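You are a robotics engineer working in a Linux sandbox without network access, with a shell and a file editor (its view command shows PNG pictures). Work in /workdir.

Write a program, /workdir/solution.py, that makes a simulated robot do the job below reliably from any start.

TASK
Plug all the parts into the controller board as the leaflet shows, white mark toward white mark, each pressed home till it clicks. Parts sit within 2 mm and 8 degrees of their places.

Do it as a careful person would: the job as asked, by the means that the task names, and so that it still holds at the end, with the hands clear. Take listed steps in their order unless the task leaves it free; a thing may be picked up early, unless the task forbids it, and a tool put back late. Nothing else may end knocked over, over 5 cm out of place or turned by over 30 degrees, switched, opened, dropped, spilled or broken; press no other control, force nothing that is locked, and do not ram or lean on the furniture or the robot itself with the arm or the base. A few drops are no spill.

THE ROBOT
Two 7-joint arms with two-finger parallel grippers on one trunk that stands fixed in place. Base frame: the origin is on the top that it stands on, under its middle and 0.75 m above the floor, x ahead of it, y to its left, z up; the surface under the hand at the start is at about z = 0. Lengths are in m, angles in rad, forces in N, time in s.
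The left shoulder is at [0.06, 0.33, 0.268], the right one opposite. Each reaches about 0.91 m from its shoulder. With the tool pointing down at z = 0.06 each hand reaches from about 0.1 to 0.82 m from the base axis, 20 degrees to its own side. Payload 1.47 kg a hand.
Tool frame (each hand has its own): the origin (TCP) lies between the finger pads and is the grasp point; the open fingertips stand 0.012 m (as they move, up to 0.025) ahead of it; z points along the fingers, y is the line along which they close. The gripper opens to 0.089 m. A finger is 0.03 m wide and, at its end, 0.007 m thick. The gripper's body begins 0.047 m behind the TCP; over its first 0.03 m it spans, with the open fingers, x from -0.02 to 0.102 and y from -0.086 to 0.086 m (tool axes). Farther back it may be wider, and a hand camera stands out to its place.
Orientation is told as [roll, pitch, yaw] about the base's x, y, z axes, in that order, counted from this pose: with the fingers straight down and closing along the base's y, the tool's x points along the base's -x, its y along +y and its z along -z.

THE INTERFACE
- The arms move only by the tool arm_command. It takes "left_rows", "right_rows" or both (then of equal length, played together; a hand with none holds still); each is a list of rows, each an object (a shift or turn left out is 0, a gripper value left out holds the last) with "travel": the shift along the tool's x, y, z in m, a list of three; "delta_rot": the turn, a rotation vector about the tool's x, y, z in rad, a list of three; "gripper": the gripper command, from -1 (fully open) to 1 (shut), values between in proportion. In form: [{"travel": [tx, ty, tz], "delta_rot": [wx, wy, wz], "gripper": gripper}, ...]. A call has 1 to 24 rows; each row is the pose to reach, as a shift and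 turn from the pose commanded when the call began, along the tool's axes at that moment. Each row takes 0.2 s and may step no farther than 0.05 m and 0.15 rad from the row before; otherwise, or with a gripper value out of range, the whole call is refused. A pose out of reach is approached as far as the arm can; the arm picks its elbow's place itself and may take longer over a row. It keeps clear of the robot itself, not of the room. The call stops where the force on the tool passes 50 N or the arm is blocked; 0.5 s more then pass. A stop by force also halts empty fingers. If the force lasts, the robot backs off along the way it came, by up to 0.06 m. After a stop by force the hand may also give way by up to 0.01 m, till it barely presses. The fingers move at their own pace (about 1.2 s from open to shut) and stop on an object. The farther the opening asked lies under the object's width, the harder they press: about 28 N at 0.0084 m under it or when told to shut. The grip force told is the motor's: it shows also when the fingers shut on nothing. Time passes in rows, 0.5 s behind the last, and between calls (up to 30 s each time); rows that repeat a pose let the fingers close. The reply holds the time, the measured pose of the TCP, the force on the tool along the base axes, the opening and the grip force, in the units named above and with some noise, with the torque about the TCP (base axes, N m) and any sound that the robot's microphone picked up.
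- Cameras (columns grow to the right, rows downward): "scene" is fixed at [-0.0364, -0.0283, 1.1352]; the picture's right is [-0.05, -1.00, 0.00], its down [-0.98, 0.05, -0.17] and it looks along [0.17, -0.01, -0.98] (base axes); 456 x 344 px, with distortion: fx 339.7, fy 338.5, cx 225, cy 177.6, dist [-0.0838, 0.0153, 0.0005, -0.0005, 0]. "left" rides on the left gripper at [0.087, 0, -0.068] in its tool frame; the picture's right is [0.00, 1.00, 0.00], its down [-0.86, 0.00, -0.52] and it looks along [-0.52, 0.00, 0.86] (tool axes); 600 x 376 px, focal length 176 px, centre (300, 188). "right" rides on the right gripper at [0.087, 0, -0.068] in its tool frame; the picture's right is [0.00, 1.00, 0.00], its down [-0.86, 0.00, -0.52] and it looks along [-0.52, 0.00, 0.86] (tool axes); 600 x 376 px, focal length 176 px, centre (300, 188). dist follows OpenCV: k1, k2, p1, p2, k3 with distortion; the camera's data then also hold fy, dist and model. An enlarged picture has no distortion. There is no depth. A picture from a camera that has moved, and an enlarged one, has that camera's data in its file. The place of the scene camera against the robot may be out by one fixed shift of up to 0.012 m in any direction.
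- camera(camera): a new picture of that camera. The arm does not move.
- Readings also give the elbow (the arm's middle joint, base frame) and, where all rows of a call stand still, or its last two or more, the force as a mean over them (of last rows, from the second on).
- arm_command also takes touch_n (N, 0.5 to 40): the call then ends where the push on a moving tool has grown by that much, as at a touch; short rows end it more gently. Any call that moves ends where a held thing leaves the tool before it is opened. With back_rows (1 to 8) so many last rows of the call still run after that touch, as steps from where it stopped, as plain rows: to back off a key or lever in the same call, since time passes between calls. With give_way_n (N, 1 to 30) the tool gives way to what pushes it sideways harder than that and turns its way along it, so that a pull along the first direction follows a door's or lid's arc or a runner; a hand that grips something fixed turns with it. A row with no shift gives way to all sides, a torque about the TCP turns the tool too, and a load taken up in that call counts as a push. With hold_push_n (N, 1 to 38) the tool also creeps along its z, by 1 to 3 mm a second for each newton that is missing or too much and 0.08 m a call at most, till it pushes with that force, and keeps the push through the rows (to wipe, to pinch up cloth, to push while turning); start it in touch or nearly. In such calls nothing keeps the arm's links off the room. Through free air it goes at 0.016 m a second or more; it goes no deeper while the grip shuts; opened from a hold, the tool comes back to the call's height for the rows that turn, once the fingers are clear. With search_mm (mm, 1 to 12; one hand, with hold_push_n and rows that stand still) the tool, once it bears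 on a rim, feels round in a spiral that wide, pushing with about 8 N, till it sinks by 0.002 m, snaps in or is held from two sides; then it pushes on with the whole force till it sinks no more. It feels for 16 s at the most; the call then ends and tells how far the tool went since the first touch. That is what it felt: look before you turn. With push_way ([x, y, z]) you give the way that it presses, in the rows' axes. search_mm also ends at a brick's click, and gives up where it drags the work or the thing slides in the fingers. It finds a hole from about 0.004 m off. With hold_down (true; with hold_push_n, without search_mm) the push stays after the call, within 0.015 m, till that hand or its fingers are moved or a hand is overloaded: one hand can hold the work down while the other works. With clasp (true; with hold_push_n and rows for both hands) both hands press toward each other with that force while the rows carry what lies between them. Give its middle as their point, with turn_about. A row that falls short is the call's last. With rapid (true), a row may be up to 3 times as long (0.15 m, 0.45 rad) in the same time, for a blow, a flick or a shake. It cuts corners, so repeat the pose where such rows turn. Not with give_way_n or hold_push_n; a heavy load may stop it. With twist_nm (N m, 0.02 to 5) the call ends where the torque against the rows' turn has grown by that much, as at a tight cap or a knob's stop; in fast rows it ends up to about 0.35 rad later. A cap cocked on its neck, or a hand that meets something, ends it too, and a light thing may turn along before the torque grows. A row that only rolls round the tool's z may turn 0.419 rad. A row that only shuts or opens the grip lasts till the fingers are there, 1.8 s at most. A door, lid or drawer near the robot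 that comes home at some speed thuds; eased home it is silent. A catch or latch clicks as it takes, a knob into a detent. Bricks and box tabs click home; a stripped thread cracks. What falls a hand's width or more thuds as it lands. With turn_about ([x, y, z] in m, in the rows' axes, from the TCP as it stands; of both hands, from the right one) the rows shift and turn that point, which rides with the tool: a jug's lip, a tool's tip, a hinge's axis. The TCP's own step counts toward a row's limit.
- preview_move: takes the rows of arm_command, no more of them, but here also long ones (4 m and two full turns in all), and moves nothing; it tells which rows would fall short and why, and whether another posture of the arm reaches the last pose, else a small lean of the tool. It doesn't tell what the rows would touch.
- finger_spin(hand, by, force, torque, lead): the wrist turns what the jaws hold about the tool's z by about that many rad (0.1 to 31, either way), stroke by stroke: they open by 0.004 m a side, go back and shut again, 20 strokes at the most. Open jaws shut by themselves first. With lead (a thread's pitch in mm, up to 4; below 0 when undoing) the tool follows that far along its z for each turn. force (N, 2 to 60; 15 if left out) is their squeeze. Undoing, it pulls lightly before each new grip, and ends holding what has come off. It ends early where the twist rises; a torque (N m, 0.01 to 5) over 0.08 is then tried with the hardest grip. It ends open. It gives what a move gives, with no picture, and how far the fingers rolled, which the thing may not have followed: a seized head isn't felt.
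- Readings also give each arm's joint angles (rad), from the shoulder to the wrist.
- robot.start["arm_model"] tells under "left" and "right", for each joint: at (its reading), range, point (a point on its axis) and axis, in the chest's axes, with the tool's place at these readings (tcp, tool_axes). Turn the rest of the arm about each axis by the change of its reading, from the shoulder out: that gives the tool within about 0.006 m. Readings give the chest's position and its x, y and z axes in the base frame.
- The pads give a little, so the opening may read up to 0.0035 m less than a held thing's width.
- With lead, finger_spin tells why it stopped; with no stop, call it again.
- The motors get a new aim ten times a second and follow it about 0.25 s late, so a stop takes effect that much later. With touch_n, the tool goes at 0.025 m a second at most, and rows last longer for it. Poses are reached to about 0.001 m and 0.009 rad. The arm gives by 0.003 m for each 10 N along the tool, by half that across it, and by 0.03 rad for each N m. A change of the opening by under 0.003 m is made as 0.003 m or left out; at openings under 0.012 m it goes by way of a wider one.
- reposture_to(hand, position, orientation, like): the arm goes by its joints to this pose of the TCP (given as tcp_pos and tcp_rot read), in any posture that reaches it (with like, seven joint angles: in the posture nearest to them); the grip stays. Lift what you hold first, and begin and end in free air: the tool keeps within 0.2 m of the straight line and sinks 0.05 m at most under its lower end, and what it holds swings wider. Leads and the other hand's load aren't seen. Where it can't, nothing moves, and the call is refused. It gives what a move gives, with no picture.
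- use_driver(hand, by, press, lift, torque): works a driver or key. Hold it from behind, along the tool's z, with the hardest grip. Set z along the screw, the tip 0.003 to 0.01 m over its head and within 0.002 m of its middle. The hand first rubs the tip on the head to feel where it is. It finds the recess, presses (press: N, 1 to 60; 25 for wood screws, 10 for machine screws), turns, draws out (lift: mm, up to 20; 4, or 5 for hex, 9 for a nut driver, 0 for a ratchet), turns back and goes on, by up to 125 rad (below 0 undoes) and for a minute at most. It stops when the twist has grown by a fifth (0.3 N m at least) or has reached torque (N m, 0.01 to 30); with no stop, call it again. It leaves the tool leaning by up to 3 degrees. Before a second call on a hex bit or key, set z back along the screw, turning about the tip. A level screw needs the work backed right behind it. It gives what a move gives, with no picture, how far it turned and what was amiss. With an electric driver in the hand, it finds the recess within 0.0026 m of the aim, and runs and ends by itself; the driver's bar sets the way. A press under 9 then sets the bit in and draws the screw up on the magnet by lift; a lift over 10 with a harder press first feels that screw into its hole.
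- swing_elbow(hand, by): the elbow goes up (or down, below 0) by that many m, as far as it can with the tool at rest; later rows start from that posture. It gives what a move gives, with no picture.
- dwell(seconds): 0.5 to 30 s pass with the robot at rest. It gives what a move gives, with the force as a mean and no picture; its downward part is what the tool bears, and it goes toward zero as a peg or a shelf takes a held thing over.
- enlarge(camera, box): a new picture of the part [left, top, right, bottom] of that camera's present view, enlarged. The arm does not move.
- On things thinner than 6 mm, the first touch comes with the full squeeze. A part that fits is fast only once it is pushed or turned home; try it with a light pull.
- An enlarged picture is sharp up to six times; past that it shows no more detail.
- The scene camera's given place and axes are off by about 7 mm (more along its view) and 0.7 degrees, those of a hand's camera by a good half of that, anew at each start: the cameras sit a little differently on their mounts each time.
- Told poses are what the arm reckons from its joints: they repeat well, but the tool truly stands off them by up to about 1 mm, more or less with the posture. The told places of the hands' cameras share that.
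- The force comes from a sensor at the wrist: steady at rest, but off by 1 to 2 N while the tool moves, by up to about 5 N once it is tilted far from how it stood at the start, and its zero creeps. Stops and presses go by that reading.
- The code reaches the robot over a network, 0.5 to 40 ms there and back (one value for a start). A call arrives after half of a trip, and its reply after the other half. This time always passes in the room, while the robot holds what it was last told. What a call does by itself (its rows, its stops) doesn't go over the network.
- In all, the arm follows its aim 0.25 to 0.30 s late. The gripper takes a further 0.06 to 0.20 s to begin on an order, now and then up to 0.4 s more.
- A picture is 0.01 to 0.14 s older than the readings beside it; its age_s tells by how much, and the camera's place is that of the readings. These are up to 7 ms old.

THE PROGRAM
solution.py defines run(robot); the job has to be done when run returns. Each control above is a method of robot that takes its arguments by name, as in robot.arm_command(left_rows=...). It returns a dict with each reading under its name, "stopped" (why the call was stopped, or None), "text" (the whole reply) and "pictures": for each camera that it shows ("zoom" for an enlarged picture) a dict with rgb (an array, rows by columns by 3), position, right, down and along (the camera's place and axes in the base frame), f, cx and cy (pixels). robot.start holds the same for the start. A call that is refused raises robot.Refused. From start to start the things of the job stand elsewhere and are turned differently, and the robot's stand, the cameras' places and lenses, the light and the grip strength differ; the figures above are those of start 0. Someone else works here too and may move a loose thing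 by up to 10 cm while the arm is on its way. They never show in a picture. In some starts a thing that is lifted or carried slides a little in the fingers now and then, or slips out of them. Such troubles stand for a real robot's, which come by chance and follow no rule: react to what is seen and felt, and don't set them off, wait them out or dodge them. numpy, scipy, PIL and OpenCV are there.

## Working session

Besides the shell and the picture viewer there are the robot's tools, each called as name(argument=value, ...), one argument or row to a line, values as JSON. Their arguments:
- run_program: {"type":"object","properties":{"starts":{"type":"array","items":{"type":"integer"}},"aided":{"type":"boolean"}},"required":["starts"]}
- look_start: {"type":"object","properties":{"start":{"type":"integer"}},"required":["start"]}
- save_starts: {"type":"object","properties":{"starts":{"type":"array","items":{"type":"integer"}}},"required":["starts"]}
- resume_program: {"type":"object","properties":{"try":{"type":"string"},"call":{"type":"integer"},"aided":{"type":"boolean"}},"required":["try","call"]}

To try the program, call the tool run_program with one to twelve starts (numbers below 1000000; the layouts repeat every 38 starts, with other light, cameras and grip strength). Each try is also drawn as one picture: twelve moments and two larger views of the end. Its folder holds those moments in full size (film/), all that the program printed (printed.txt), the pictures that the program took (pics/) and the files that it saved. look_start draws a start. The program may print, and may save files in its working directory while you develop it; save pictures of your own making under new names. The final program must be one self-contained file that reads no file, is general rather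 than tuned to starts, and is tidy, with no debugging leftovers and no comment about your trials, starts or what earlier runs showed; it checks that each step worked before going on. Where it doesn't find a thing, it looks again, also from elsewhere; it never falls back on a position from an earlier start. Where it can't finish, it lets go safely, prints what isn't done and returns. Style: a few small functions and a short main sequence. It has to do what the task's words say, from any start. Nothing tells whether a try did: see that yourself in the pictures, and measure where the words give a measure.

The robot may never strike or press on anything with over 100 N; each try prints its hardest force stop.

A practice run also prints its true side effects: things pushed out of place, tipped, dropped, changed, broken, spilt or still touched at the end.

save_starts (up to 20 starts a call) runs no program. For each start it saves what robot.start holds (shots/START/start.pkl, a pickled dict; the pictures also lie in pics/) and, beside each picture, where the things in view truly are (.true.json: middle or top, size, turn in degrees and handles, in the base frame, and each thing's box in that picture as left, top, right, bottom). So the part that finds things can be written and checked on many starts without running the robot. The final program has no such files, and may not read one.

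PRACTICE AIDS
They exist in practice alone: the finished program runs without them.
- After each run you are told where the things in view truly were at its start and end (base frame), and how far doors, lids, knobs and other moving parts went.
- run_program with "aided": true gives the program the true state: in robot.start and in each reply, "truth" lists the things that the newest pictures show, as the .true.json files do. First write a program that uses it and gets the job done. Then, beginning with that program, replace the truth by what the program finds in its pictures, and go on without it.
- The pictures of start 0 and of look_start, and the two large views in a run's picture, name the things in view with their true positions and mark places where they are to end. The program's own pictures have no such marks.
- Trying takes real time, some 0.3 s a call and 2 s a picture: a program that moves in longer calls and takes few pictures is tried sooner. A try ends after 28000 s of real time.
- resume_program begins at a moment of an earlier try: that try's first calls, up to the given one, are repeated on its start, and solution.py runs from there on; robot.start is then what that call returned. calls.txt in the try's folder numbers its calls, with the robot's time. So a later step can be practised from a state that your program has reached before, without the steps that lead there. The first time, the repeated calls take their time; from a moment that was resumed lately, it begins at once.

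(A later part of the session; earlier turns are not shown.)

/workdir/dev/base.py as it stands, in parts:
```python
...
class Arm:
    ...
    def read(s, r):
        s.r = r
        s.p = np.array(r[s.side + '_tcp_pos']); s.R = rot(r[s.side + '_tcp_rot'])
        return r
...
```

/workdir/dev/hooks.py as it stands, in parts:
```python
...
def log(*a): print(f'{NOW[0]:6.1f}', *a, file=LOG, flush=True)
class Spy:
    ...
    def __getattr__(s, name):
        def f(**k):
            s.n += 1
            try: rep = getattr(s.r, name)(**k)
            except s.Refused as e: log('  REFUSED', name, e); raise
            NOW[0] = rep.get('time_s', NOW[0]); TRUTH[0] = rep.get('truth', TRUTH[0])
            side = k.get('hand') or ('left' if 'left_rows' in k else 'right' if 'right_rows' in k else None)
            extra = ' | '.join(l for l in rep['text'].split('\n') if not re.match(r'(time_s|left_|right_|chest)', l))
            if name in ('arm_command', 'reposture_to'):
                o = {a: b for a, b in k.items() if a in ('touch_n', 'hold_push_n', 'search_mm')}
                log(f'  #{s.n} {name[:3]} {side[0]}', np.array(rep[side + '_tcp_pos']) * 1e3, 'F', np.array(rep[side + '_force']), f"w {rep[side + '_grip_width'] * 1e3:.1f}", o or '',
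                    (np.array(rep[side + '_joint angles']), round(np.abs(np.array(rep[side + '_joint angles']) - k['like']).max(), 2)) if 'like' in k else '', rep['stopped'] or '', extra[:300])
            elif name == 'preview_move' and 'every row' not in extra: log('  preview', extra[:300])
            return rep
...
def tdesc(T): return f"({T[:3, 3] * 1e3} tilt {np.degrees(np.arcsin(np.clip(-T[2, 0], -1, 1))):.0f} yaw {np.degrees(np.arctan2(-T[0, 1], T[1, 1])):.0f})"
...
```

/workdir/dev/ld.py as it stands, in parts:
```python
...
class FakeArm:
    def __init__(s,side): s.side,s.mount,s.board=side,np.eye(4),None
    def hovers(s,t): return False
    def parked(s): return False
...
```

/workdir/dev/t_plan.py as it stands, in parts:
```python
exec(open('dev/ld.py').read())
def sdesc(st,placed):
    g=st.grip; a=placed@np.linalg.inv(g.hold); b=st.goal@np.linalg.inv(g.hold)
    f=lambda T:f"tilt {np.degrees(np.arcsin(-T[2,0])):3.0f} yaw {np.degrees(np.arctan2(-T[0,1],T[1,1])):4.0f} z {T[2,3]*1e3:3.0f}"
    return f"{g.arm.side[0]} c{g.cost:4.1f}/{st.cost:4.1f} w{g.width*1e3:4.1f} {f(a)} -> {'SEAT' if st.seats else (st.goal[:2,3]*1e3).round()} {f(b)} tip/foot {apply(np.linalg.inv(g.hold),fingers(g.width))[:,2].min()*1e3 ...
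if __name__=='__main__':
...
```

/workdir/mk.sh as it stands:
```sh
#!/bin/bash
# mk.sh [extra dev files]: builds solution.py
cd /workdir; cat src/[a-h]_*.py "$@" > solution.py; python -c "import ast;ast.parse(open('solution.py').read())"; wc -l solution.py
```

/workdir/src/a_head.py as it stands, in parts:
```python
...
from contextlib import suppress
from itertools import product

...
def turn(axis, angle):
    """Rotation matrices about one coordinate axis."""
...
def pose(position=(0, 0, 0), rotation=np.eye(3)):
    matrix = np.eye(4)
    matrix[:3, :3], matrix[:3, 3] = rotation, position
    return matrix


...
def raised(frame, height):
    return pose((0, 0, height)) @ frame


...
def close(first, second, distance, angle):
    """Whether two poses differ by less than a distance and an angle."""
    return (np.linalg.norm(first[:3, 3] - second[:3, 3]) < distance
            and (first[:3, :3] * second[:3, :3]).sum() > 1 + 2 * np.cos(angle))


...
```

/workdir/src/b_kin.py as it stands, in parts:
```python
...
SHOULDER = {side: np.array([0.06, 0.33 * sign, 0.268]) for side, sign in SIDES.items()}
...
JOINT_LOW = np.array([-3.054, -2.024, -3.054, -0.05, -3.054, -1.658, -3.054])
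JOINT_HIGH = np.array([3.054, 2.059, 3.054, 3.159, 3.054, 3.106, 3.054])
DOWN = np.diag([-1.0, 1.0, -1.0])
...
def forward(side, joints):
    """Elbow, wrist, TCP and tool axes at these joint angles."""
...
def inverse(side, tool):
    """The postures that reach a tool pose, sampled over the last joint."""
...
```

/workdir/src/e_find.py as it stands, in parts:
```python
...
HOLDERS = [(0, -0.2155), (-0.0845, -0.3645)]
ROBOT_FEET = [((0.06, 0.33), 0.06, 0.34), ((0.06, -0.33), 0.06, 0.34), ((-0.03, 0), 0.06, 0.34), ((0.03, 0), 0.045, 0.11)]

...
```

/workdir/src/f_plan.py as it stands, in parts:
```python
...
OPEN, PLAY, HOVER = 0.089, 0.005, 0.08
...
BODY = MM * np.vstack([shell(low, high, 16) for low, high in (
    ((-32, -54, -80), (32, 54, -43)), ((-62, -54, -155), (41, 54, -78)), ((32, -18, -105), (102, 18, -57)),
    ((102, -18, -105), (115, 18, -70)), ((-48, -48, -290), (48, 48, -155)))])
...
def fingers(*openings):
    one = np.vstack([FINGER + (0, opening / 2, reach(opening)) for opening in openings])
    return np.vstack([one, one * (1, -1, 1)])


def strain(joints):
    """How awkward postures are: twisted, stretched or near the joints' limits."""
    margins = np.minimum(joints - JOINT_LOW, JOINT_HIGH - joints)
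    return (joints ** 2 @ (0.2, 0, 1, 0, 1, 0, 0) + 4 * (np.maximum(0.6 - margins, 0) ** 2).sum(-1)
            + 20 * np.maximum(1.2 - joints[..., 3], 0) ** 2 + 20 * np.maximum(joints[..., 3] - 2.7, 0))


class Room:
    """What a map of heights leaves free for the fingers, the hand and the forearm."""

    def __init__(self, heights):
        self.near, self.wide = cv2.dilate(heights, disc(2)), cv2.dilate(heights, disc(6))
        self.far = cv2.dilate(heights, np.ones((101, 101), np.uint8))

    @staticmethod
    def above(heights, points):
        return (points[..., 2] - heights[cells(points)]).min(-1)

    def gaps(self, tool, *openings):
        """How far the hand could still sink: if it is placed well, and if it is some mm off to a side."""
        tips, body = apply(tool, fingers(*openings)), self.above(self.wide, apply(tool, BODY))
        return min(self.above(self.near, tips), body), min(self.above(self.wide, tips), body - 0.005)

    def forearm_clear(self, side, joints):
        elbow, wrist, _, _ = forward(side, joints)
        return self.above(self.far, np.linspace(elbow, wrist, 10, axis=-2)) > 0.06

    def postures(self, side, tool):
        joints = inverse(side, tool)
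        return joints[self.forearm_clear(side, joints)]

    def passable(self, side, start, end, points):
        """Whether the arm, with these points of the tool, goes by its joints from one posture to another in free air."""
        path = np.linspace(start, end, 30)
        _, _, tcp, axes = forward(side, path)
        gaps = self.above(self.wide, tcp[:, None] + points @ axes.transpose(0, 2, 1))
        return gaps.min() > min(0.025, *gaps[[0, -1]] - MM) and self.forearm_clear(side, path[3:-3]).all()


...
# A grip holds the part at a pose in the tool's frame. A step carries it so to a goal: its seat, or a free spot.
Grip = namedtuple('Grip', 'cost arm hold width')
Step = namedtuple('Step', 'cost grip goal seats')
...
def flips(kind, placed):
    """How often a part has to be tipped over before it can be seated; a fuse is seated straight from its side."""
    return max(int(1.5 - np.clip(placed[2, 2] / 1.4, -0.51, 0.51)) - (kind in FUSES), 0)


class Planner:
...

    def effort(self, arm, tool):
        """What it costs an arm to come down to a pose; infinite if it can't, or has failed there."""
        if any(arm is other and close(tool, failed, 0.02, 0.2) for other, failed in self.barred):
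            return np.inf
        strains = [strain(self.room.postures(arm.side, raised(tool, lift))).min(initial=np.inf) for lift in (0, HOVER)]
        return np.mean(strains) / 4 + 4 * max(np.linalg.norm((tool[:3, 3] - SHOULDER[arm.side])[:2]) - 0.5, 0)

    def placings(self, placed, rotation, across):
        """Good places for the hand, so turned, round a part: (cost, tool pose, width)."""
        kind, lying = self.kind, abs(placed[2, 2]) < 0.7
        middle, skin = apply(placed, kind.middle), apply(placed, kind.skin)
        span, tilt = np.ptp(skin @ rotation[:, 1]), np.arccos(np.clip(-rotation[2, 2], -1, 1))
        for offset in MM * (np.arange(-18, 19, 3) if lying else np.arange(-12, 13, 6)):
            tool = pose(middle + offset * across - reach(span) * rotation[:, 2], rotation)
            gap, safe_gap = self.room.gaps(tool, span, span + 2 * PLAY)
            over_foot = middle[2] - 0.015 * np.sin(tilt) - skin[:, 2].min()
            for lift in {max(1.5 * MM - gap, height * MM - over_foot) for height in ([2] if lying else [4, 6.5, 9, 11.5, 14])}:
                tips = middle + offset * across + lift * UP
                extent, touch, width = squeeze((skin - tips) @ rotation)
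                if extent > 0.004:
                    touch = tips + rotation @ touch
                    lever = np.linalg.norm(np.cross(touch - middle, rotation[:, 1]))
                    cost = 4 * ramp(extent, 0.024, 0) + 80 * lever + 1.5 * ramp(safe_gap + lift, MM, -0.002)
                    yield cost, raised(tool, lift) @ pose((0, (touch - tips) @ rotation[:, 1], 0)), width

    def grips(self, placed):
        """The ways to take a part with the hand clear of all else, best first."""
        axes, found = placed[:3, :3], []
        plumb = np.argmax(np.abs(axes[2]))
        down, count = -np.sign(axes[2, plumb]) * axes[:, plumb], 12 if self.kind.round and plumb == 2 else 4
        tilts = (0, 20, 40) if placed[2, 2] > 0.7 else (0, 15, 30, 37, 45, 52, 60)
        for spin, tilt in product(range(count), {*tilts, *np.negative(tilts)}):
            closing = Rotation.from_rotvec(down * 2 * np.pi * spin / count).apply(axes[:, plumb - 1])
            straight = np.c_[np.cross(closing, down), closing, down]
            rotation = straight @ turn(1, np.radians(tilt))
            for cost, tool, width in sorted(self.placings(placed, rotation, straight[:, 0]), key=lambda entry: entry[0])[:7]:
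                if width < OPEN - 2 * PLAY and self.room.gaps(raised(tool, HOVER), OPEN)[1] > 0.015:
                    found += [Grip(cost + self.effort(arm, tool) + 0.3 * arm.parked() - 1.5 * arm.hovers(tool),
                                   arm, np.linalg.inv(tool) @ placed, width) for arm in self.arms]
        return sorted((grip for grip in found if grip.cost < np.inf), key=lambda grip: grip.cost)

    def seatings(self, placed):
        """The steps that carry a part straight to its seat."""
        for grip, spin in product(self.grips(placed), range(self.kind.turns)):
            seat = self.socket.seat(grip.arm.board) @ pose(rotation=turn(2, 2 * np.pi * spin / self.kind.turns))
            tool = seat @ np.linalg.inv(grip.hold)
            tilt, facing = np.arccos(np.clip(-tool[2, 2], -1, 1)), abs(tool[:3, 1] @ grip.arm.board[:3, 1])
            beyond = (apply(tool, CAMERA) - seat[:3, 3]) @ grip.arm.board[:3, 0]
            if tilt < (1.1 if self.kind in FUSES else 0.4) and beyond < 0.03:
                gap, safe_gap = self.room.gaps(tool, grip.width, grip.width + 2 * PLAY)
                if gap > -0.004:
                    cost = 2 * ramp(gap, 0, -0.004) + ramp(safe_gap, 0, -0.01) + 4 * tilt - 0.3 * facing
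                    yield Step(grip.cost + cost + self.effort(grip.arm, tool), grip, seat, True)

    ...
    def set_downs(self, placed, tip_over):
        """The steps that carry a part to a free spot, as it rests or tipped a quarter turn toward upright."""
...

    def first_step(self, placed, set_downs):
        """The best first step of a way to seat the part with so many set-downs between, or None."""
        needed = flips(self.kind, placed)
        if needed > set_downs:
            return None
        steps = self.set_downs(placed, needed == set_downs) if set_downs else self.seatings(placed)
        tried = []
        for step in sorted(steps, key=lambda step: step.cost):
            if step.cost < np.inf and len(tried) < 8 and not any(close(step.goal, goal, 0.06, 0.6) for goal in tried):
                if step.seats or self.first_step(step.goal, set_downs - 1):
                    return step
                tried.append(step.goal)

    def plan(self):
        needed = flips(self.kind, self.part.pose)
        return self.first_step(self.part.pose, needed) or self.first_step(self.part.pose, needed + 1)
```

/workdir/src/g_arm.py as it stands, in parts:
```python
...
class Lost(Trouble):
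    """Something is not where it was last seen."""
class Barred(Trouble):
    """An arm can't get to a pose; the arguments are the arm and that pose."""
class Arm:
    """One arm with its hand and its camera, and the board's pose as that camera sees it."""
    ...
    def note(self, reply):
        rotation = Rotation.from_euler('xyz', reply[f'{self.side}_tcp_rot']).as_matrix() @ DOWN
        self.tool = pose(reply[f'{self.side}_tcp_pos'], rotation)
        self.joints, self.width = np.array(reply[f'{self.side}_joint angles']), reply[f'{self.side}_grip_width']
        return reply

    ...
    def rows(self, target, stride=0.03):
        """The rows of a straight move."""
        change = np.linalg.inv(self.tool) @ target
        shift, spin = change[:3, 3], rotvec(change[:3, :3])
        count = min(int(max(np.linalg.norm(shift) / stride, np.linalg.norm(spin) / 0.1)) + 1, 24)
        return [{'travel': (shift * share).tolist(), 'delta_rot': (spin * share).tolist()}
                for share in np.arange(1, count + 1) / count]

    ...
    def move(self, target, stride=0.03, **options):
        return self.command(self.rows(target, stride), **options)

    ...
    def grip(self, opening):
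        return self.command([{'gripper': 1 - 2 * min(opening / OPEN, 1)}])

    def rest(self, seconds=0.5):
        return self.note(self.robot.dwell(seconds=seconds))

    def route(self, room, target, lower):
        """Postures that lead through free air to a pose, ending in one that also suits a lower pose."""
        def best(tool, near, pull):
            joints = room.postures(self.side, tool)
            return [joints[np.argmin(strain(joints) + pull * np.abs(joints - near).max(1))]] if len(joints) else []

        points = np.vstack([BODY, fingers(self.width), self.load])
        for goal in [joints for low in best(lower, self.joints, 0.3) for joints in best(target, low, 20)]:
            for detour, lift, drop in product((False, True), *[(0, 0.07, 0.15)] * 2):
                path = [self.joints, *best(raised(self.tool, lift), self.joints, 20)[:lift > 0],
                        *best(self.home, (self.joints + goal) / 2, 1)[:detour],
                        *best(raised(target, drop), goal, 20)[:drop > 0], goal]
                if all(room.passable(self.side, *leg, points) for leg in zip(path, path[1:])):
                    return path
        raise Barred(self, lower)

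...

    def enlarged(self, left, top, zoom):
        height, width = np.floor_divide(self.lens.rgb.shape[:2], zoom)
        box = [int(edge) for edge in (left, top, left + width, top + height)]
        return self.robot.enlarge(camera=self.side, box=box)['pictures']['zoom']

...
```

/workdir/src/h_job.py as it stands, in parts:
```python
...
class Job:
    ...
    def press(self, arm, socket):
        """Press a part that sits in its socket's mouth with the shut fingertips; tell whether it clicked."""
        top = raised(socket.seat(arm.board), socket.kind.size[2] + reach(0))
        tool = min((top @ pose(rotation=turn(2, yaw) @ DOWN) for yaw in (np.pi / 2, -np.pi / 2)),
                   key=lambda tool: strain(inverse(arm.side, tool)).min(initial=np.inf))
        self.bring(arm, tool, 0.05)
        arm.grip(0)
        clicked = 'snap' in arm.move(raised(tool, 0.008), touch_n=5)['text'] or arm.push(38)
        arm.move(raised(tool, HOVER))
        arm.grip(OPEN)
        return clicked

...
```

View /workdir/runs/012_start1/film.png

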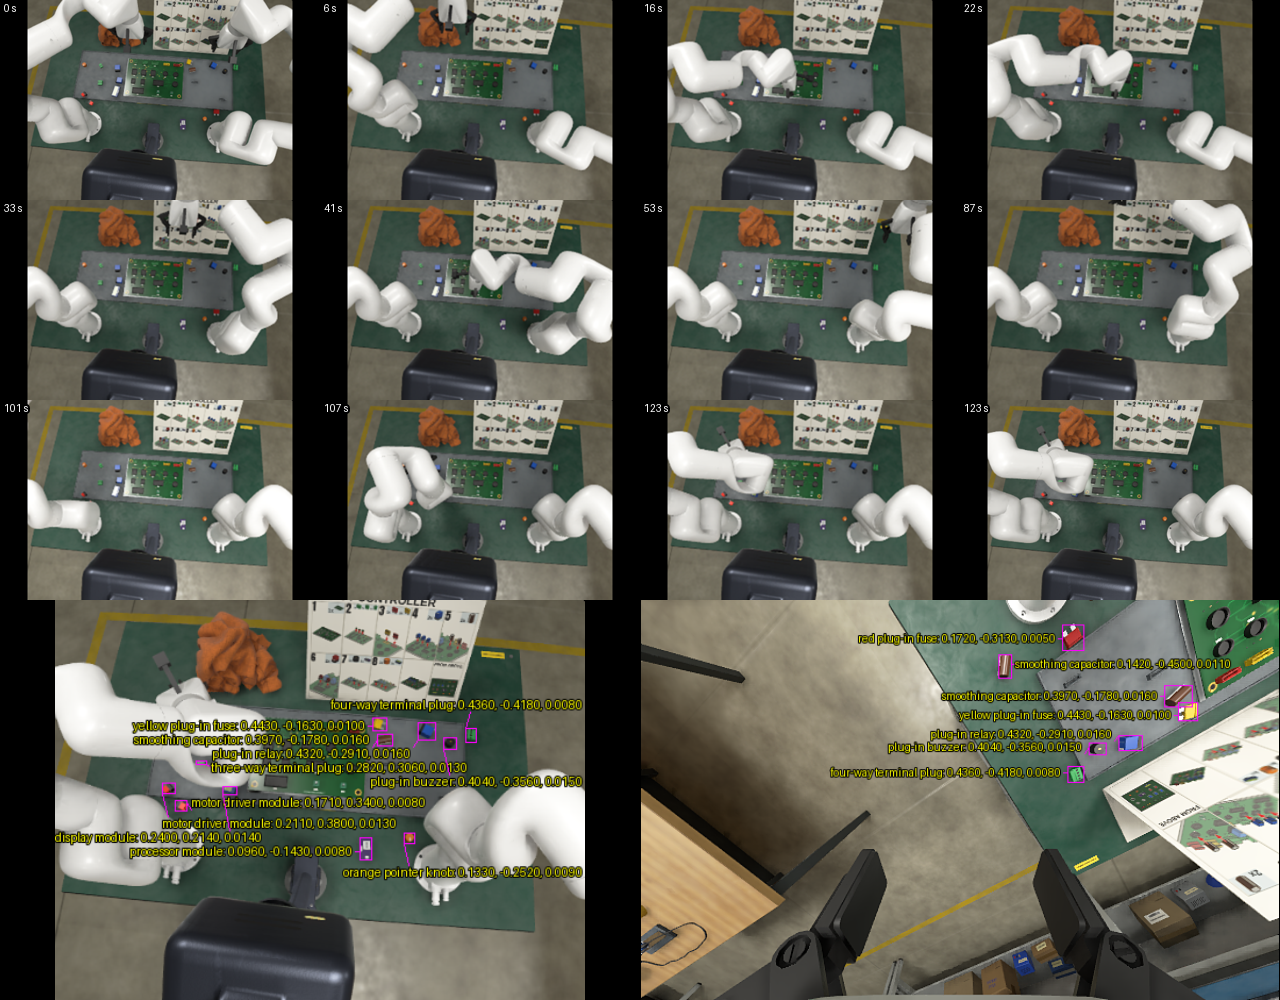

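```bash
cd /workdir; sed -n '120,124p' runs/012_start1/calls.txt; cat > dev/x1.py <<'E'
def _run(robot):
    def rep(a,q):
        q=np.array(q,float); T=pose(*forward(a.side,q)[2:])
        try:
            a.note(robot.reposture_to(hand=a.side,position=T[:3,3].tolist(),like=q.tolist(),orientation=Rotation.from_matrix(T[:3,:3]@DOWN).as_euler('xyz').tolist())); return True
        except robot.Refused: log('   for',q,tdesc(T)); return False
    a=Arm.__new__(Arm); a.robot,a.side=robot,'left'; a.rest()
    a.move(raised(a.tool,.1)); q0=a.joints.copy(); log(q0)
    g=np.array([0.82,-0.23,-0.23,2.44,1.36,-0.28,-0.42])
    for s in (1,.6,.3,.15):
        if rep(a,q0+s*(g-q0)): log('ok',s); rep(a,q0)
    for j,d in ((6,1),(6,-1),(5,.5),(5,1),(4,-.7),(0,-.8),(3,-.4)):
        q=q0.copy(); q[j]+=d
        if rep(a,q): log('ok',j,d); rep(a,q0)
    # straight rows
    T=pose((.4076,.3129,.117),turn(2,np.radians(-145))@turn(1,-np.radians(38))@DOWN)
    log(robot.preview_move(left_rows=a.rows(T))['text'][:300]); a.move(T); log(a.joints,tdesc(a.tool))
    for yaw,tilt in ((-145,0),(-60,0),(0,0),(90,0),(170,0),(-130,0)):
        T=pose((.4,.25,.2),turn(2,np.radians(yaw))@turn(1,-np.radians(tilt))@DOWN)
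        log(robot.preview_move(left_rows=a.rows(T))['text'][:300]); a.move(T); log(a.joints,tdesc(a.tool))
    for q in ([0,-.2,0,2,0,1.2,0],[0,-.2,0,2,0,0.2,0],[0,-.2,0,2,1,1,1],[0,-.2,0,2,-1,1,-1],[0,-.2,0,2,0,1.5,2]): log(rep(a,q))
E
./mk.sh dev/hooks.py dev/x1.py
```

```text
120 112.6 s preview_move
121 116.3 s arm_command
122 117.7 s arm_command
123 119.0 s arm_command
124 120.5 s reposture_to
1293 solution.py
```

resume_program(
  try="012_start1",
  call=123,
)

```text
start 1: the program ran to its end; ended at 176 s after 43 calls; force stops 0; side effects: cb plug2 is still touched; picture: runs/013_start1/film.png
truly, at the start (base frame, m): plug-in relay middle [0.371, 0.224, 0.016], turned -173.0 degrees; plug-in relay middle [0.303, 0.207, 0.016], turned 87.0 degrees; plug-in relay middle [0.432, -0.291, 0.016], turned 66.0 degrees; smoothing capacitor middle [0.397, -0.178, 0.016], turned -163.0 degrees; two-way terminal plug middle [0.381, 0.317, 0.013], turned -54.0 degrees; three-way terminal plug middle [0.282, 0.306, 0.013], turned 95.0 degrees; four-way terminal plug middle [0.436, -0.418, 0.008], turned 174.0 degrees; yellow plug-in fuse middle [0.443, -0.163, 0.01], turned 164.0 degrees; red plug-in fuse middle [0.172, -0.313, 0.005], turned 92.0 degrees; motor driver module middle [0.211, 0.38, 0.013], turned 136.0 degrees; motor driver module middle [0.171, 0.34, 0.008], turned -109.0 degrees; processor module middle [0.096, -0.143, 0.008], turned -176.0 degrees; plug-in buzzer middle [0.404, -0.356, 0.015], turned 94.0 degrees; display module middle [0.24, 0.214, 0.014], turned -11.0 degrees; orange pointer knob middle [0.133, -0.252, 0.009], turned -82.0 degrees; orange pointer knob middle [0.379, 0.409, 0.014], turned -106.0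 degrees
truly, at the end (base frame, m): plug-in relay middle [0.371, 0.224, 0.016], turned -173.0 degrees; plug-in relay middle [0.303, 0.207, 0.016], turned 87.0 degrees; plug-in relay middle [0.432, -0.291, 0.016], turned 66.0 degrees; smoothing capacitor middle [0.397, -0.178, 0.016], turned -163.0 degrees; smoothing capacitor middle [0.142, -0.45, 0.011], turned -128.0 degrees; two-way terminal plug middle [0.395, 0.255, 0.17], turned -112.0 degrees; three-way terminal plug middle [0.282, 0.306, 0.013], turned 95.0 degrees; four-way terminal plug middle [0.436, -0.418, 0.008], turned 174.0 degrees; yellow plug-in fuse middle [0.443, -0.163, 0.01], turned 164.0 degrees; red plug-in fuse middle [0.172, -0.313, 0.005], turned 92.0 degrees; motor driver module middle [0.211, 0.38, 0.013], turned 136.0 degrees; motor driver module middle [0.171, 0.34, 0.008], turned -109.0 degrees; processor module middle [0.096, -0.143, 0.008], turned -176.0 degrees; plug-in buzzer middle [0.404, -0.356, 0.015], turned 94.0 degrees; display module middle [0.24, 0.214, 0.014], turned -11.0 degrees; orange pointer knob middle [0.133, -0.252, 0.009], turned -82.0 degrees
```

```bash
cd /workdir; sed 's/F \[[^]]*\]//; s/np.float64//; s/left joints allow a turn about the tool.s z of/turn/' runs/013_start1/log.txt | cut -c1-230
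```

```text
 121.3   #2 arm l [364.6 305.9 213.7]  w 16.3    turn: [2.443, -3.665]
 121.3 [ 1.6 -0.3 -0.7  2.8  1.9 -1.2 -0.6]
 123.3   #3 rep l [549.7 167.5 307.3]  w 15.9  (array([ 0.8, -0.2, -0.2,  2.5,  1.3, -0.3, -0.4]), (0.05))  
 123.3 ok 1
 125.1   #4 rep l [364.6 305.7 213.8]  w 15.9  (array([ 1.6, -0.2, -0.6,  2.8,  1.9, -1.1, -0.6]), (0.08))  
 126.4   #5 rep l [488.7 212.4 250.1]  w 15.9  (array([ 1.1, -0.2, -0.4,  2.6,  1.6, -0.6, -0.5]), (0.05))  
 126.4 ok 0.6
 127.8   #6 rep l [364.2 305.3 213.3]  w 15.9  (array([ 1.6, -0.2, -0.6,  2.8,  1.9, -1.1, -0.6]), (0.07))  
 128.8   #7 rep l [428.8 256.9 220.7]  w 15.9  (array([ 1.4, -0.3, -0.6,  2.7,  1.7, -0.9, -0.5]), (0.04))  
 128.8 ok 0.3
 129.8   #8 rep l [364.2 305.9 213.9]  w 15.9  (array([ 1.6, -0.2, -0.6,  2.8,  1.9, -1.1, -0.6]), (0.07))  
 130.8   #9 rep l [396.6 281.6 213.7]  w 15.9  (array([ 1.5, -0.2, -0.6,  2.7,  1.8, -1. , -0.6]), (0.05))  
 130.8 ok 0.15
 131.7   #10 rep l [364.2 305.2 213.8]  w 15.9  (array([ 1.6, -0.2, -0.6,  2.8,  1.9, -1.1, -0.6]), (0.08))  
 133.6   #11 rep l [364.3 305.3 213.6]  w 15.9  (array([ 1.6, -0.2, -0.6,  2.8,  1.9, -1.1,  0.4]), (0.08))  
 133.6 ok 6 1
 135.4   #12 rep l [364.9 305.4 213.3]  w 15.9  (array([ 1.6, -0.2, -0.6,  2.8,  1.9, -1.1, -0.6]), (0.05))  
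 137.3   #13 rep l [364.2 305.7 214.2]  w 15.9  (array([ 1.6, -0.2, -0.6,  2.8,  1.9, -1.2, -1.6]), (0.06))  
 137.3 ok 6 -1
 139.2   #14 rep l [364.1 305.7 213.3]  w 15.9  (array([ 1.5, -0.2, -0.6,  2.8,  1.9, -1.1, -0.6]), (0.1))  
 140.5   #15 rep l [358.4 211.2 126.9]  w 15.9  (array([ 1.6, -0.2, -0.6,  2.8,  1.9, -0.6, -0.6]), (0.07))  
 140.5 ok 5 0.5
 141.8   #16 rep l [364.4 305.4 213.7]  w 15.9  (array([ 1.6, -0.2, -0.6,  2.8,  1.9, -1.1, -0.6]), (0.08))  
 144.0   #17 rep l [313.4  99.9  86.4]  w 15.9  (array([ 1.6, -0.3, -0.7,  2.8,  1.9, -0.2, -0.6]), (0.01))  
 144.0 ok 5 1
 146.1   #18 rep l [364.5 306.3 214.5]  w 15.9  (array([ 1.6, -0.3, -0.6,  2.8,  1.9, -1.2, -0.6]), (0.02))  
 147.6   #19 rep l [452.1 184.8 307.2]  w 15.9  (array([ 1.5, -0.2, -0.6,  2.8,  1.2, -1.1, -0.6]), (0.11))  
 147.6 ok 4 -0.7
 149.2   #20 rep l [364.1 306.1 213.3]  w 15.9  (array([ 1.6, -0.2, -0.6,  2.8,  1.9, -1.1, -0.6]), (0.08))  
 151.0   #21 rep l [289.6 531.6 214.2]  w 15.9  (array([ 0.8, -0.2, -0.6,  2.8,  1.9, -1.2, -0.6]), (0.05))  
 151.0 ok 0 -0.8
 152.6   #22 rep l [364.4 306.  214.2]  w 15.9  (array([ 1.6, -0.2, -0.6,  2.8,  1.9, -1.1, -0.6]), (0.08))  
 153.9   #23 rep l [437.6 226.3 315. ]  w 15.9  (array([ 1.5, -0.2, -0.6,  2.4,  1.9, -1.1, -0.6]), (0.12))  
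 153.9 ok 3 -0.4
 155.9   #24 rep l [364.7 304.8 213.9]  w 15.9  (array([ 1.6, -0.2, -0.6,  2.8,  1.9, -1.1, -0.6]), (0.08))  
 155.9 every row is in reach
 159.8   #26 arm l [407.7 312.8 116.4]  w 15.9    turn: [1.222, -5.411]
 159.8 [ 2.3 -1.2 -1.9  1.6  2.6 -1.5 -2. ] ([407.7 312.8 116.4] tilt 38 yaw -145)
 159.8 every row is in reach
 161.8   #28 arm l [400.  251.1 200.3]  w 15.9    turn: [1.745, -5.236]
 161.8 [ 2.2 -0.6 -1.6  2.   2.5 -1.2 -1.7] ([400.  251.1 200.3] tilt 0 yaw -145)
 161.8 every row is in reach
 165.4   #30 arm l [400.3 249.3 200.7]  w 15.9    turn: [3.316, -3.665]
 165.4 [ 2.3 -0.3 -1.8  2.   2.8 -1.1 -0.4] ([400.3 249.3 200.7] tilt 0 yaw -60)
 165.4 every row is in reach
 168.2   #32 arm l [399.7 250.6 199.9]  w 15.9    turn: [4.363, -2.618]
 168.2 [ 2.3 -0.3 -1.9  2.   2.8 -1.1  0.6] ([399.7 250.6 199.9] tilt -0 yaw -0)
 168.2 every row is in reach
 172.0   #34 arm l [400.  250.  200.6]  w 15.9    turn: [5.934, -1.047]
 172.0 [ 2.3 -0.3 -1.9  2.   2.8 -1.1  2.2] ([400.  250.  200.6] tilt -0 yaw 90)
 172.0   preview left hand would fall short: row 13, 14 (row 13: joint 5, 7 at its end (1 is at the shoulder); short by 0.001 m and 0.122 rad; another posture of the arm reaches the last pose)
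 172.0 left hand would fall short: row 13, 14 (row 13: joint 5, 7 at its end (1 is at the shoulder); short by 0.001 m and 0.122 rad; another posture of the arm reaches the last pose)
 175.2   #36 arm l [400.7 250.6 199.5]  w 15.9    left hand out of reach, approached as far as the arm can: row 13 (row 13: joint 5, 7 at its end (1 is at the shoulder); short by 0.001 m and 0.122 rad) | turn: [6.283, 0.0]
 175.2 [ 2.9 -0.1 -2.6  2.   3.1 -1.   3.1] ([400.7 250.6 199.5] tilt -0 yaw 157)
 175.2   preview left hand would fall short: row 1, 2, 3, 4, 5, 6, 7, 8, 9, 10, 11, 12, 13 (row 1: joint 5, 7 at its end (1 is at the shoulder); short by 0.002 m and 0.087 rad; another posture of the arm reaches the last pose)
 175.2 left hand would fall short: row 1, 2, 3, 4, 5, 6, 7, 8, 9, 10, 11, 12, 13 (row 1: joint 5, 7 at its end (1 is at the shoulder); short by 0.002 m and 0.087 rad; another posture of the arm reaches the last pose)
 176.0   #38 arm l [401.4 252.  199.5]  w 15.9    left hand out of reach, approached as far as the arm can: row 1 (row 1: joint 5, 7 at its end (1 is at the shoulder); short by 0.002 m and 0.087 rad) | turn: [6.283, 0.0]
 176.0 [ 2.9 -0.2 -2.6  2.   3.1 -1.   3.1] ([401.4 252.  199.5] tilt -0 yaw 158)
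 176.0   REFUSED reposture_to it found no way there; nothing moved
 176.0    for [ 0.  -0.2  0.   2.   0.   1.2  0. ] ([514.5 330.  329.6] tilt -8 yaw -180)
 176.0 False
 176.0   REFUSED reposture_to it found no way there; nothing moved
 176.0    for [ 0.  -0.2  0.   2.   0.   0.2  0. ] ([660.4 330.  529.6] tilt -65 yaw -180)
 176.0 False
 176.0   REFUSED reposture_to it found no way there; nothing moved
 176.0    for [ 0.  -0.2  0.   2.   1.   1.   1. ] ([576.1 189.8 430.8] tilt 40 yaw -84)
 176.0 False
 176.0   REFUSED reposture_to it found no way there; nothing moved
 176.0    for [ 0.  -0.2  0.   2.  -1.   1.  -1. ] ([576.1 470.2 430.8] tilt 40 yaw 84)
 176.0 False
 176.0   REFUSED reposture_to it found no way there; nothing moved
 176.0    for [ 0.  -0.2  0.   2.   0.   1.5  2. ] ([440.5 330.  307.5] tilt -4 yaw -65)
 176.0 False
```

```bash
cd /workdir; cat > /tmp/p.py <<'E'
def sub(f,a,b,new):
    s=open(f).read(); i=s.index(a); j=s.index(b,i); open(f,'w').write(s[:i]+new+s[j:])
def rep(f,a,b):
    s=open(f).read(); assert a in s,a; open(f,'w').write(s.replace(a,b))
E
cp /tmp/p.py dev/ed.py; cat >> /tmp/p.py <<'E'
f='src/f_plan.py'
sub(f,'def strain','class Room','''def strain(joints, before):
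    """How awkward postures are: twisted, stretched, folded, near the joints' limits or far from the one before."""
    margins, change = np.minimum(joints - JOINT_LOW, JOINT_HIGH - joints), np.abs(joints - before)
    elbow, wrist = joints[:, 3], joints[:, 5]
    return (joints ** 2 @ (0.1, 0, 0.4, 0, 0.4, 0, 0) + 2 * (np.maximum(0.6 - margins, 0) ** 2).sum(1)
            + 8 * np.maximum(1.2 - elbow, 0) ** 2 + 8 * np.maximum(elbow - 2.7, 0) + 2 * np.maximum(0.3 - wrist, 0) ** 2
            + 0.2 * change[:, :6].max(1) + 0.06 * change[:, 6])


def pieces(side, start, end):
    """The postures that part a move by the joints into pieces in which the tool neither strays nor sags much."""
    tcp = forward(side, np.linspace(start, end, 12))[2]
    stray = np.linalg.norm(tcp - np.linspace(tcp[0], tcp[-1], 12), axis=1).max()
    if stray < 0.15 and tcp[:, 2].min() > tcp[[0, -1], 2].min() - 0.03:
        return [end]
    return pieces(side, start, (start + end) / 2) + pieces(side, (start + end) / 2, end)


''')
sub(f,'        return self.above(self.far','    def postures','''        forearm = np.linspace(elbow, wrist, 10, axis=-2)
        from_other = np.linalg.norm((forearm - SHOULDER[side] * (1, -1, 1))[..., :2], axis=-1).min(-1)
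        return (self.above(self.far, forearm) > 0.06) & (from_other > 0.22)

''')
rep(f,"namedtuple('Grip', 'cost arm hold width')","namedtuple('Grip', 'cost arm joints hold width')")
sub(f,'    def effort','    def placings','''    def effort(self, arm, tool, before):
        """What it costs an arm to come down to a pose, infinite if it can't or has failed there, and the posture."""
        low, high = self.room.postures(arm.side, tool), self.room.postures(arm.side, raised(tool, HOVER))
        if not (len(low) and len(high)) or any(arm is other and close(tool, failed, 0.02, 0.2) for other, failed in self.barred):
            return np.inf, None
        joints = low[np.argmin(strain(low, before))]
        far = max(np.linalg.norm((tool[:3, 3] - SHOULDER[arm.side])[:2]) - 0.5, 0)
        return (strain(low, before).min() + strain(high, joints).min()) / 2 + 4 * far, joints

''')
sub(f,"                if width < OPEN - 2 * PLAY and","        return sorted((grip",'''                for arm in self.arms if self.room.gaps(raised(tool, HOVER), OPEN)[1] > 0.015 else []:
                    effort, joints = self.effort(arm, tool, arm.joints)
                    effort += 0.3 * arm.parked() - 1.5 * arm.hovers(tool)
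                    found.append(Grip(cost + effort, arm, joints, np.linalg.inv(tool) @ placed, width))
''')
rep(f,"self.effort(grip.arm, tool), grip","self.effort(grip.arm, tool, grip.joints)[0], grip")
sub(f,"    def first_step","\n\n\n",'''    def first_step(self, placed, set_downs):
        """The best first step of a way to seat the part with so many set-downs between, at that way's cost; or None."""
        steps = self.set_downs(placed, flips(self.kind, placed) == set_downs) if set_downs else self.seatings(placed)
        tried = []
        for step in sorted(steps, key=lambda step: step.cost):
            if step.cost < np.inf and len(tried) < 8 and not any(close(step.goal, goal, 0.06, 0.6) for goal in tried):
                if step.seats:
                    return step
                if after := self.first_step(step.goal, set_downs - 1):
                    return step._replace(cost=step.cost + after.cost)
                tried.append(step.goal)

    def plan(self):
        """The next step by the shortest way or, if that is awkward, by one with another set-down; or None."""
        needed = flips(self.kind, self.part.pose)
        ways = [self.first_step(self.part.pose, needed)]
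        if not ways[0] or ways[0].cost > 6 + 2 * needed:
            ways.append(self.first_step(self.part.pose, needed + 1))
        return min(filter(None, ways), key=lambda step: step.cost, default=None)''')
rep('src/e_find.py',"((-0.03, 0), 0.06, 0.34)","((-0.03, 0), 0.06, 1.0)")
f='src/g_arm.py'
sub(f,'    def route','    def enlarged','''    def route(self, room, tool, lift, refused):
        """Postures that lead through free air to so far over a pose, ending in one that suits going down to it."""
        def untried(joints):
            return all(np.abs(joints - other).max() > 0.3 for other in refused)

        def best(target, near, pull=20):
            joints = np.reshape(list(filter(untried, room.postures(self.side, target))), (-1, 7))
            return list(joints[np.argsort(strain(joints, near) + pull * np.abs(joints - near).max(1))[:1]])

        points = np.vstack([BODY, fingers(self.width), self.load])
        for goal in [joints for low in best(tool, self.joints, 0) for joints in best(raised(tool, lift), low)]:
            for detour, rise, drop in product((False, True), *[(0, 0.07, 0.15)] * 2):
                path = [self.joints, *best(raised(self.tool, rise), self.joints)[:rise > 0],
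                        *best(self.home, (self.joints + goal) / 2, 1)[:detour],
                        *best(raised(tool, lift + drop), goal)[:drop > 0], goal]
                if all(room.passable(self.side, *leg, points) for leg in pairwise(path)):
                    stops = [joints for leg in pairwise(path) for joints in pieces(self.side, *leg)]
                    if all(map(untried, stops)):
                        return stops
        raise Barred(self, tool)

    def travel(self, room, tool, lift=0):
        """Go by the joints to a pose, or to so far over it; where the robot refuses a way, try another."""
        refused = []
        while len(refused) < 5:
            stops = self.route(room, tool, lift, refused)
            try:
                for joints in stops:
                    self.reposture(raised(tool, lift) if joints is stops[-1] else pose(*forward(self.side, joints)[2:]), joints)
                return
            except self.robot.Refused:
                refused.append(joints)
        raise Barred(self, tool)

    def reposture(self, tool, joints):
        angles = Rotation.from_matrix(tool[:3, :3] @ DOWN).as_euler('xyz')
        reply = self.robot.reposture_to(hand=self.side, position=tool[:3, 3].tolist(), orientation=angles.tolist(), like=joints.tolist())
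        if self.note(reply)['stopped']:
            raise Lost(reply['stopped'])

''')
rep('src/a_head.py','import product','import pairwise, product')
rep('src/h_job.py','strain(inverse(arm.side, tool))','strain(inverse(arm.side, tool), arm.joints)')
rep('dev/hooks.py',"log('  REFUSED', name, e)","log('  REFUSED', name, e, np.array(k.get('like', [])), np.array(k.get('position', [])) * 1e3)")
rep('dev/hooks.py',"r'(time_s|left_|right_|chest)', l))","r'(time_s|left_|right_|chest|\\w+ joints allow)', l))")
rep('dev/hooks.py',"(np.array(rep[side + '_joint angles']), round(np.abs(np.array(rep[side + '_joint angles']) - k['like']).max(), 2))","str(np.array(rep[side + '_joint angles'])) + ('*' if np.abs(np.array(rep[side + '_joint angles']) - k['like']).max() > .3 else '')")
rep('dev/ld.py',"side,np.eye(4),None\n","side,np.eye(4),None; s.joints=np.array([0,0,0,2,0,1.2,0.])\n")
E
python /tmp/p.py; sed -i 's/{f(b)} tip/{f(b)} q{g.joints.round(1)} tip/' dev/t_plan.py; OMP_NUM_THREADS=1 python dev/t_plan.py 1 | grep -v "tilt *-\?0 .*SEAT" | cut -c1-170
```

```text
START 1 [0.33 0.02]
2-way pl [381. 316.] 3.0s r c 3.2/ 6.2 w16.0 tilt -52 yaw -142 z  34 -> [390. 300.] tilt  38 yaw  128 z  37 q[ 1.3  0.8 -0.2  1.6 -1.8  0.3  2.3] tip/foot 2.6
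3-way pl [283. 304.] 3.1s l c 0.8/ 4.5 w23.6 tilt  30 yaw -176 z  36 -> [330. 300.] tilt -60 yaw   34 z  32 q[ 0.3  0.1 -0.3  2.6  0.1  1.   0. ] tip/foot 1.9
4-way pl [ 435. -418.] 7.9s r c 0.6/ 5.8 w23.7 tilt  -0 yaw  174 z  36 -> [ 442. -471.] tilt   0 yaw  -96 z  36 q[-0.1  0.1 -0.2  2.6  0.   0.5 -0.1] tip/foot -42.0
4-way pl [ 430. -470.] 3.1s r c 3.0/ 5.5 w31.2 tilt  30 yaw   -6 z  31 -> [ 530. -420.] tilt -60 yaw  -66 z  27 q[ 0.1  0.1 -0.4  2.6  2.3  0.2  0.8] tip/foot 1.9
yellow f [ 443. -164.] 3.3s r c 5.0/ 9.5 w27.5 tilt  42 yaw -106 z  39 -> SEAT tilt -45 yaw  180 z  47 q[ 0.6  0.6  0.   1.8 -0.4  1.3 -0.4] tip/foot -0.6
red fuse [ 173. -314.] 3.2s r c 2.8/ 8.7 w27.5 tilt -57 yaw    2 z  28 -> SEAT tilt  30 yaw   -0 z  45 q[-0.6  0.3  0.6  2.6 -0.1  1.3 -3. ] tip/foot -3.6
relay    [ 433. -291.] 3.4s r c 1.7/ 4.6 w28.0 tilt -52 yaw -115 z  34 -> [ 400. -260.] tilt  38 yaw  125 z  35 q[-0.1  0.2 -0.2  2.6  1.4  1.  -2.8] tip/foot 1.5
relay    [304. 206.] 3.3s l c 2.6/ 5.8 w28.0 tilt  37 yaw   88 z  42 -> [360. 300.] tilt -53 yaw  -62 z  34 q[ 0.5  0.1  0.3  2.5 -0.6  1.  -0.4] tip/foot 1.8
relay    [371. 222.] 2.1s l c 2.3/ 5.4 w28.0 tilt  30 yaw -174 z  40 -> [350. 240.] tilt -60 yaw   66 z  34 q[ 0.2  0.3 -0.   2.3  0.2  1.1  0.2] tip/foot 3.8
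capacito [ 396. -178.] 3.4s r c 1.7/ 5.4 w21.8 tilt  30 yaw  -73 z  36 -> [ 260. -220.] tilt -60 yaw  -13 z  32 q[ 0.7  0.2 -0.   2.4 -0.7  0.8 -0.6] tip/foot 1.5
capacito [ 142. -450.] 8.5s r c 1.5/ 9.3 w21.8 tilt  37 yaw  143 z  31 -> [ 367. -282.] tilt  37 yaw  173 z  36 q[-0.4 -0.1 -0.5  2.8 -0.2  1.  -0. ] tip/foot -31.2
capacito [ 350. -280.] 3.8s l c 2.2/ 6.3 w21.8 tilt  30 yaw   -7 z  36 -> [ 270. -240.] tilt -60 yaw   23 z  32 q[ 1.3  0.8 -0.1  1.5 -0.7  0.7 -1.5] tip/foot 1.5
motor dr [171. 339.] 11.2s r c 1.4/10.9 w22.6 tilt  30 yaw  162 z  32 -> [264. 301.] tilt  30 yaw  162 z  37 q[0.9 1.  0.5 1.4 0.2 0.8 1.4] tip/foot -42.0
motor dr [260. 290.] 3.3s l c 4.5/ 7.2 w16.0 tilt -60 yaw -108 z  33 -> [270. 290.] tilt  30 yaw  162 z  41 q[ 1.3  0.2 -0.2  2.7 -0.7  1.2  3. ] tip/foot 6.8
motor dr [212. 379.] 8.4s l c 1.2/11.4 w22.6 tilt  37 yaw -135 z  37 -> [191. 497.] tilt  37 yaw -105 z  32 q[-0.9 -0.   0.3  2.8  0.2  1.  -0. ] tip/foot -42.0
motor dr [180. 500.] 9.1s l c 3.8/ 8.5 w16.0 tilt -60 yaw  165 z  28 -> [260. 350.] tilt  30 yaw -165 z  41 q[-0.3  1.5 -1.4  2.7  1.5  2.5  2.8] tip/foot 6.8
motor dr [260. 350.] 0.6s r c 1.9/ 3.5 w15.0 tilt  20 yaw  105 z  45 -> SEAT tilt  20 yaw   -0 z  57 q[ 1.   0.8  0.3  1.5 -0.   0.6  2.5] tip/foot 11.5
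knob     [ 134. -252.] 3.9s l c 4.0/ 6.9 w20.7 tilt -20 yaw  100 z  33 -> SEAT tilt -20 yaw   90 z  60 q[ 1.3  0.5  0.1  2.1 -0.3  0.2  0.3] tip/foot 4.0
```

```bash
cd /workdir; ./mk.sh dev/hooks.py
```

```text
1299 solution.py
```

run_program(
  starts=[1],
  aided=true,
)

```text
start 1: the program crashed; ended at 110 s after 121 calls; force stops 0; side effects: none; picture: runs/014_start1/film.png
truly, at the start (base frame, m): plug-in relay middle [0.371, 0.224, 0.016], turned -173.0 degrees; plug-in relay middle [0.303, 0.207, 0.016], turned 87.0 degrees; plug-in relay middle [0.432, -0.291, 0.016], turned 66.0 degrees; smoothing capacitor middle [0.397, -0.178, 0.016], turned -163.0 degrees; two-way terminal plug middle [0.381, 0.317, 0.013], turned -54.0 degrees; three-way terminal plug middle [0.282, 0.306, 0.013], turned 95.0 degrees; four-way terminal plug middle [0.436, -0.418, 0.008], turned 174.0 degrees; yellow plug-in fuse middle [0.443, -0.163, 0.01], turned 164.0 degrees; red plug-in fuse middle [0.172, -0.313, 0.005], turned 92.0 degrees; motor driver module middle [0.211, 0.38, 0.013], turned 136.0 degrees; motor driver module middle [0.171, 0.34, 0.008], turned -109.0 degrees; processor module middle [0.096, -0.143, 0.008], turned -176.0 degrees; plug-in buzzer middle [0.404, -0.356, 0.015], turned 94.0 degrees; display module middle [0.24, 0.214, 0.014], turned -11.0 degrees; orange pointer knob middle [0.133, -0.252, 0.009], turned -82.0 degrees; orange pointer knob middle [0.379, 0.409, 0.014], turned -106.0 degrees
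truly, at the end (base frame, m): plug-in relay middle [0.371, 0.224, 0.016], turned -173.0 degrees; plug-in relay middle [0.303, 0.207, 0.016], turned 87.0 degrees; plug-in relay middle [0.432, -0.291, 0.016], turned 66.0 degrees; smoothing capacitor middle [0.397, -0.178, 0.016], turned -163.0 degrees; two-way terminal plug middle [0.39, 0.3, 0.017], turned -145.0 degrees; three-way terminal plug middle [0.282, 0.306, 0.013], turned 95.0 degrees; yellow plug-in fuse middle [0.443, -0.163, 0.01], turned 164.0 degrees; motor driver module middle [0.211, 0.38, 0.013], turned 136.0 degrees; motor driver module middle [0.171, 0.34, 0.008], turned -109.0 degrees; processor module middle [0.096, -0.143, 0.008], turned -176.0 degrees; plug-in buzzer middle [0.404, -0.356, 0.015], turned 94.0 degrees; display module middle [0.24, 0.214, 0.014], turned -11.0 degrees; orange pointer knob middle [0.133, -0.252, 0.009], turned -82.0 degrees; orange pointer knob middle [0.379, 0.409, 0.014], turned -106.0 degrees; team t-shirt middle [0.602, 0.262, 0.044], its own corners (two of the hem, then the upper outer ends) [[0.509, 0.255, 0.003], [0.612, 0.281, 0.002], [0.521, 0.138, 0.012], [0.534, 0.322, 0.001]], the middle of its top edge [0.711, 0.231, 0.004], 12% lying open; controller board middle [0.33, 0.02, 0.02], turned -90.0 degrees
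Not plugged in: 2-way plug, 3-way plug, 4-way plug, yellow fuse, red fuse, relay, relay, relay, capacitor, capacitor, motor driver, motor driver, buzzer, processor, knob, knob, display
Traceback (most recent call last):
  File "solution.py", line 1298, in run
    try: _run(Spy(robot))
         ~~~~^^^^^^^^^^^^
  File "solution.py", line 1229, in run
    job.bring(None, None)
    ~~~~~~~~~^^^^^^^^^^^^
  File "solution.py", line 1063, in bring
    other.travel(room, other.home)
    ~~~~~~~~~~~~^^^^^^^^^^^^^^^^^^
  File "solution.py", line 993, in travel
    stops = self.route(room, tool, lift, refused)
  File "solution.py", line 987, in route
    raise Barred(self, tool)
<run_path>.Barred: (<<run_path>.Arm object at 0x7fada07ece10>, array([[-0.8,  0.6, -0.2,  0.3],
       [ 0.6,  0.8,  0.1, -0.6],
       [ 0.2,  0. , -1. ,  0.4],
       [ 0. ,  0. ,  0. ,  1. ]]))
```

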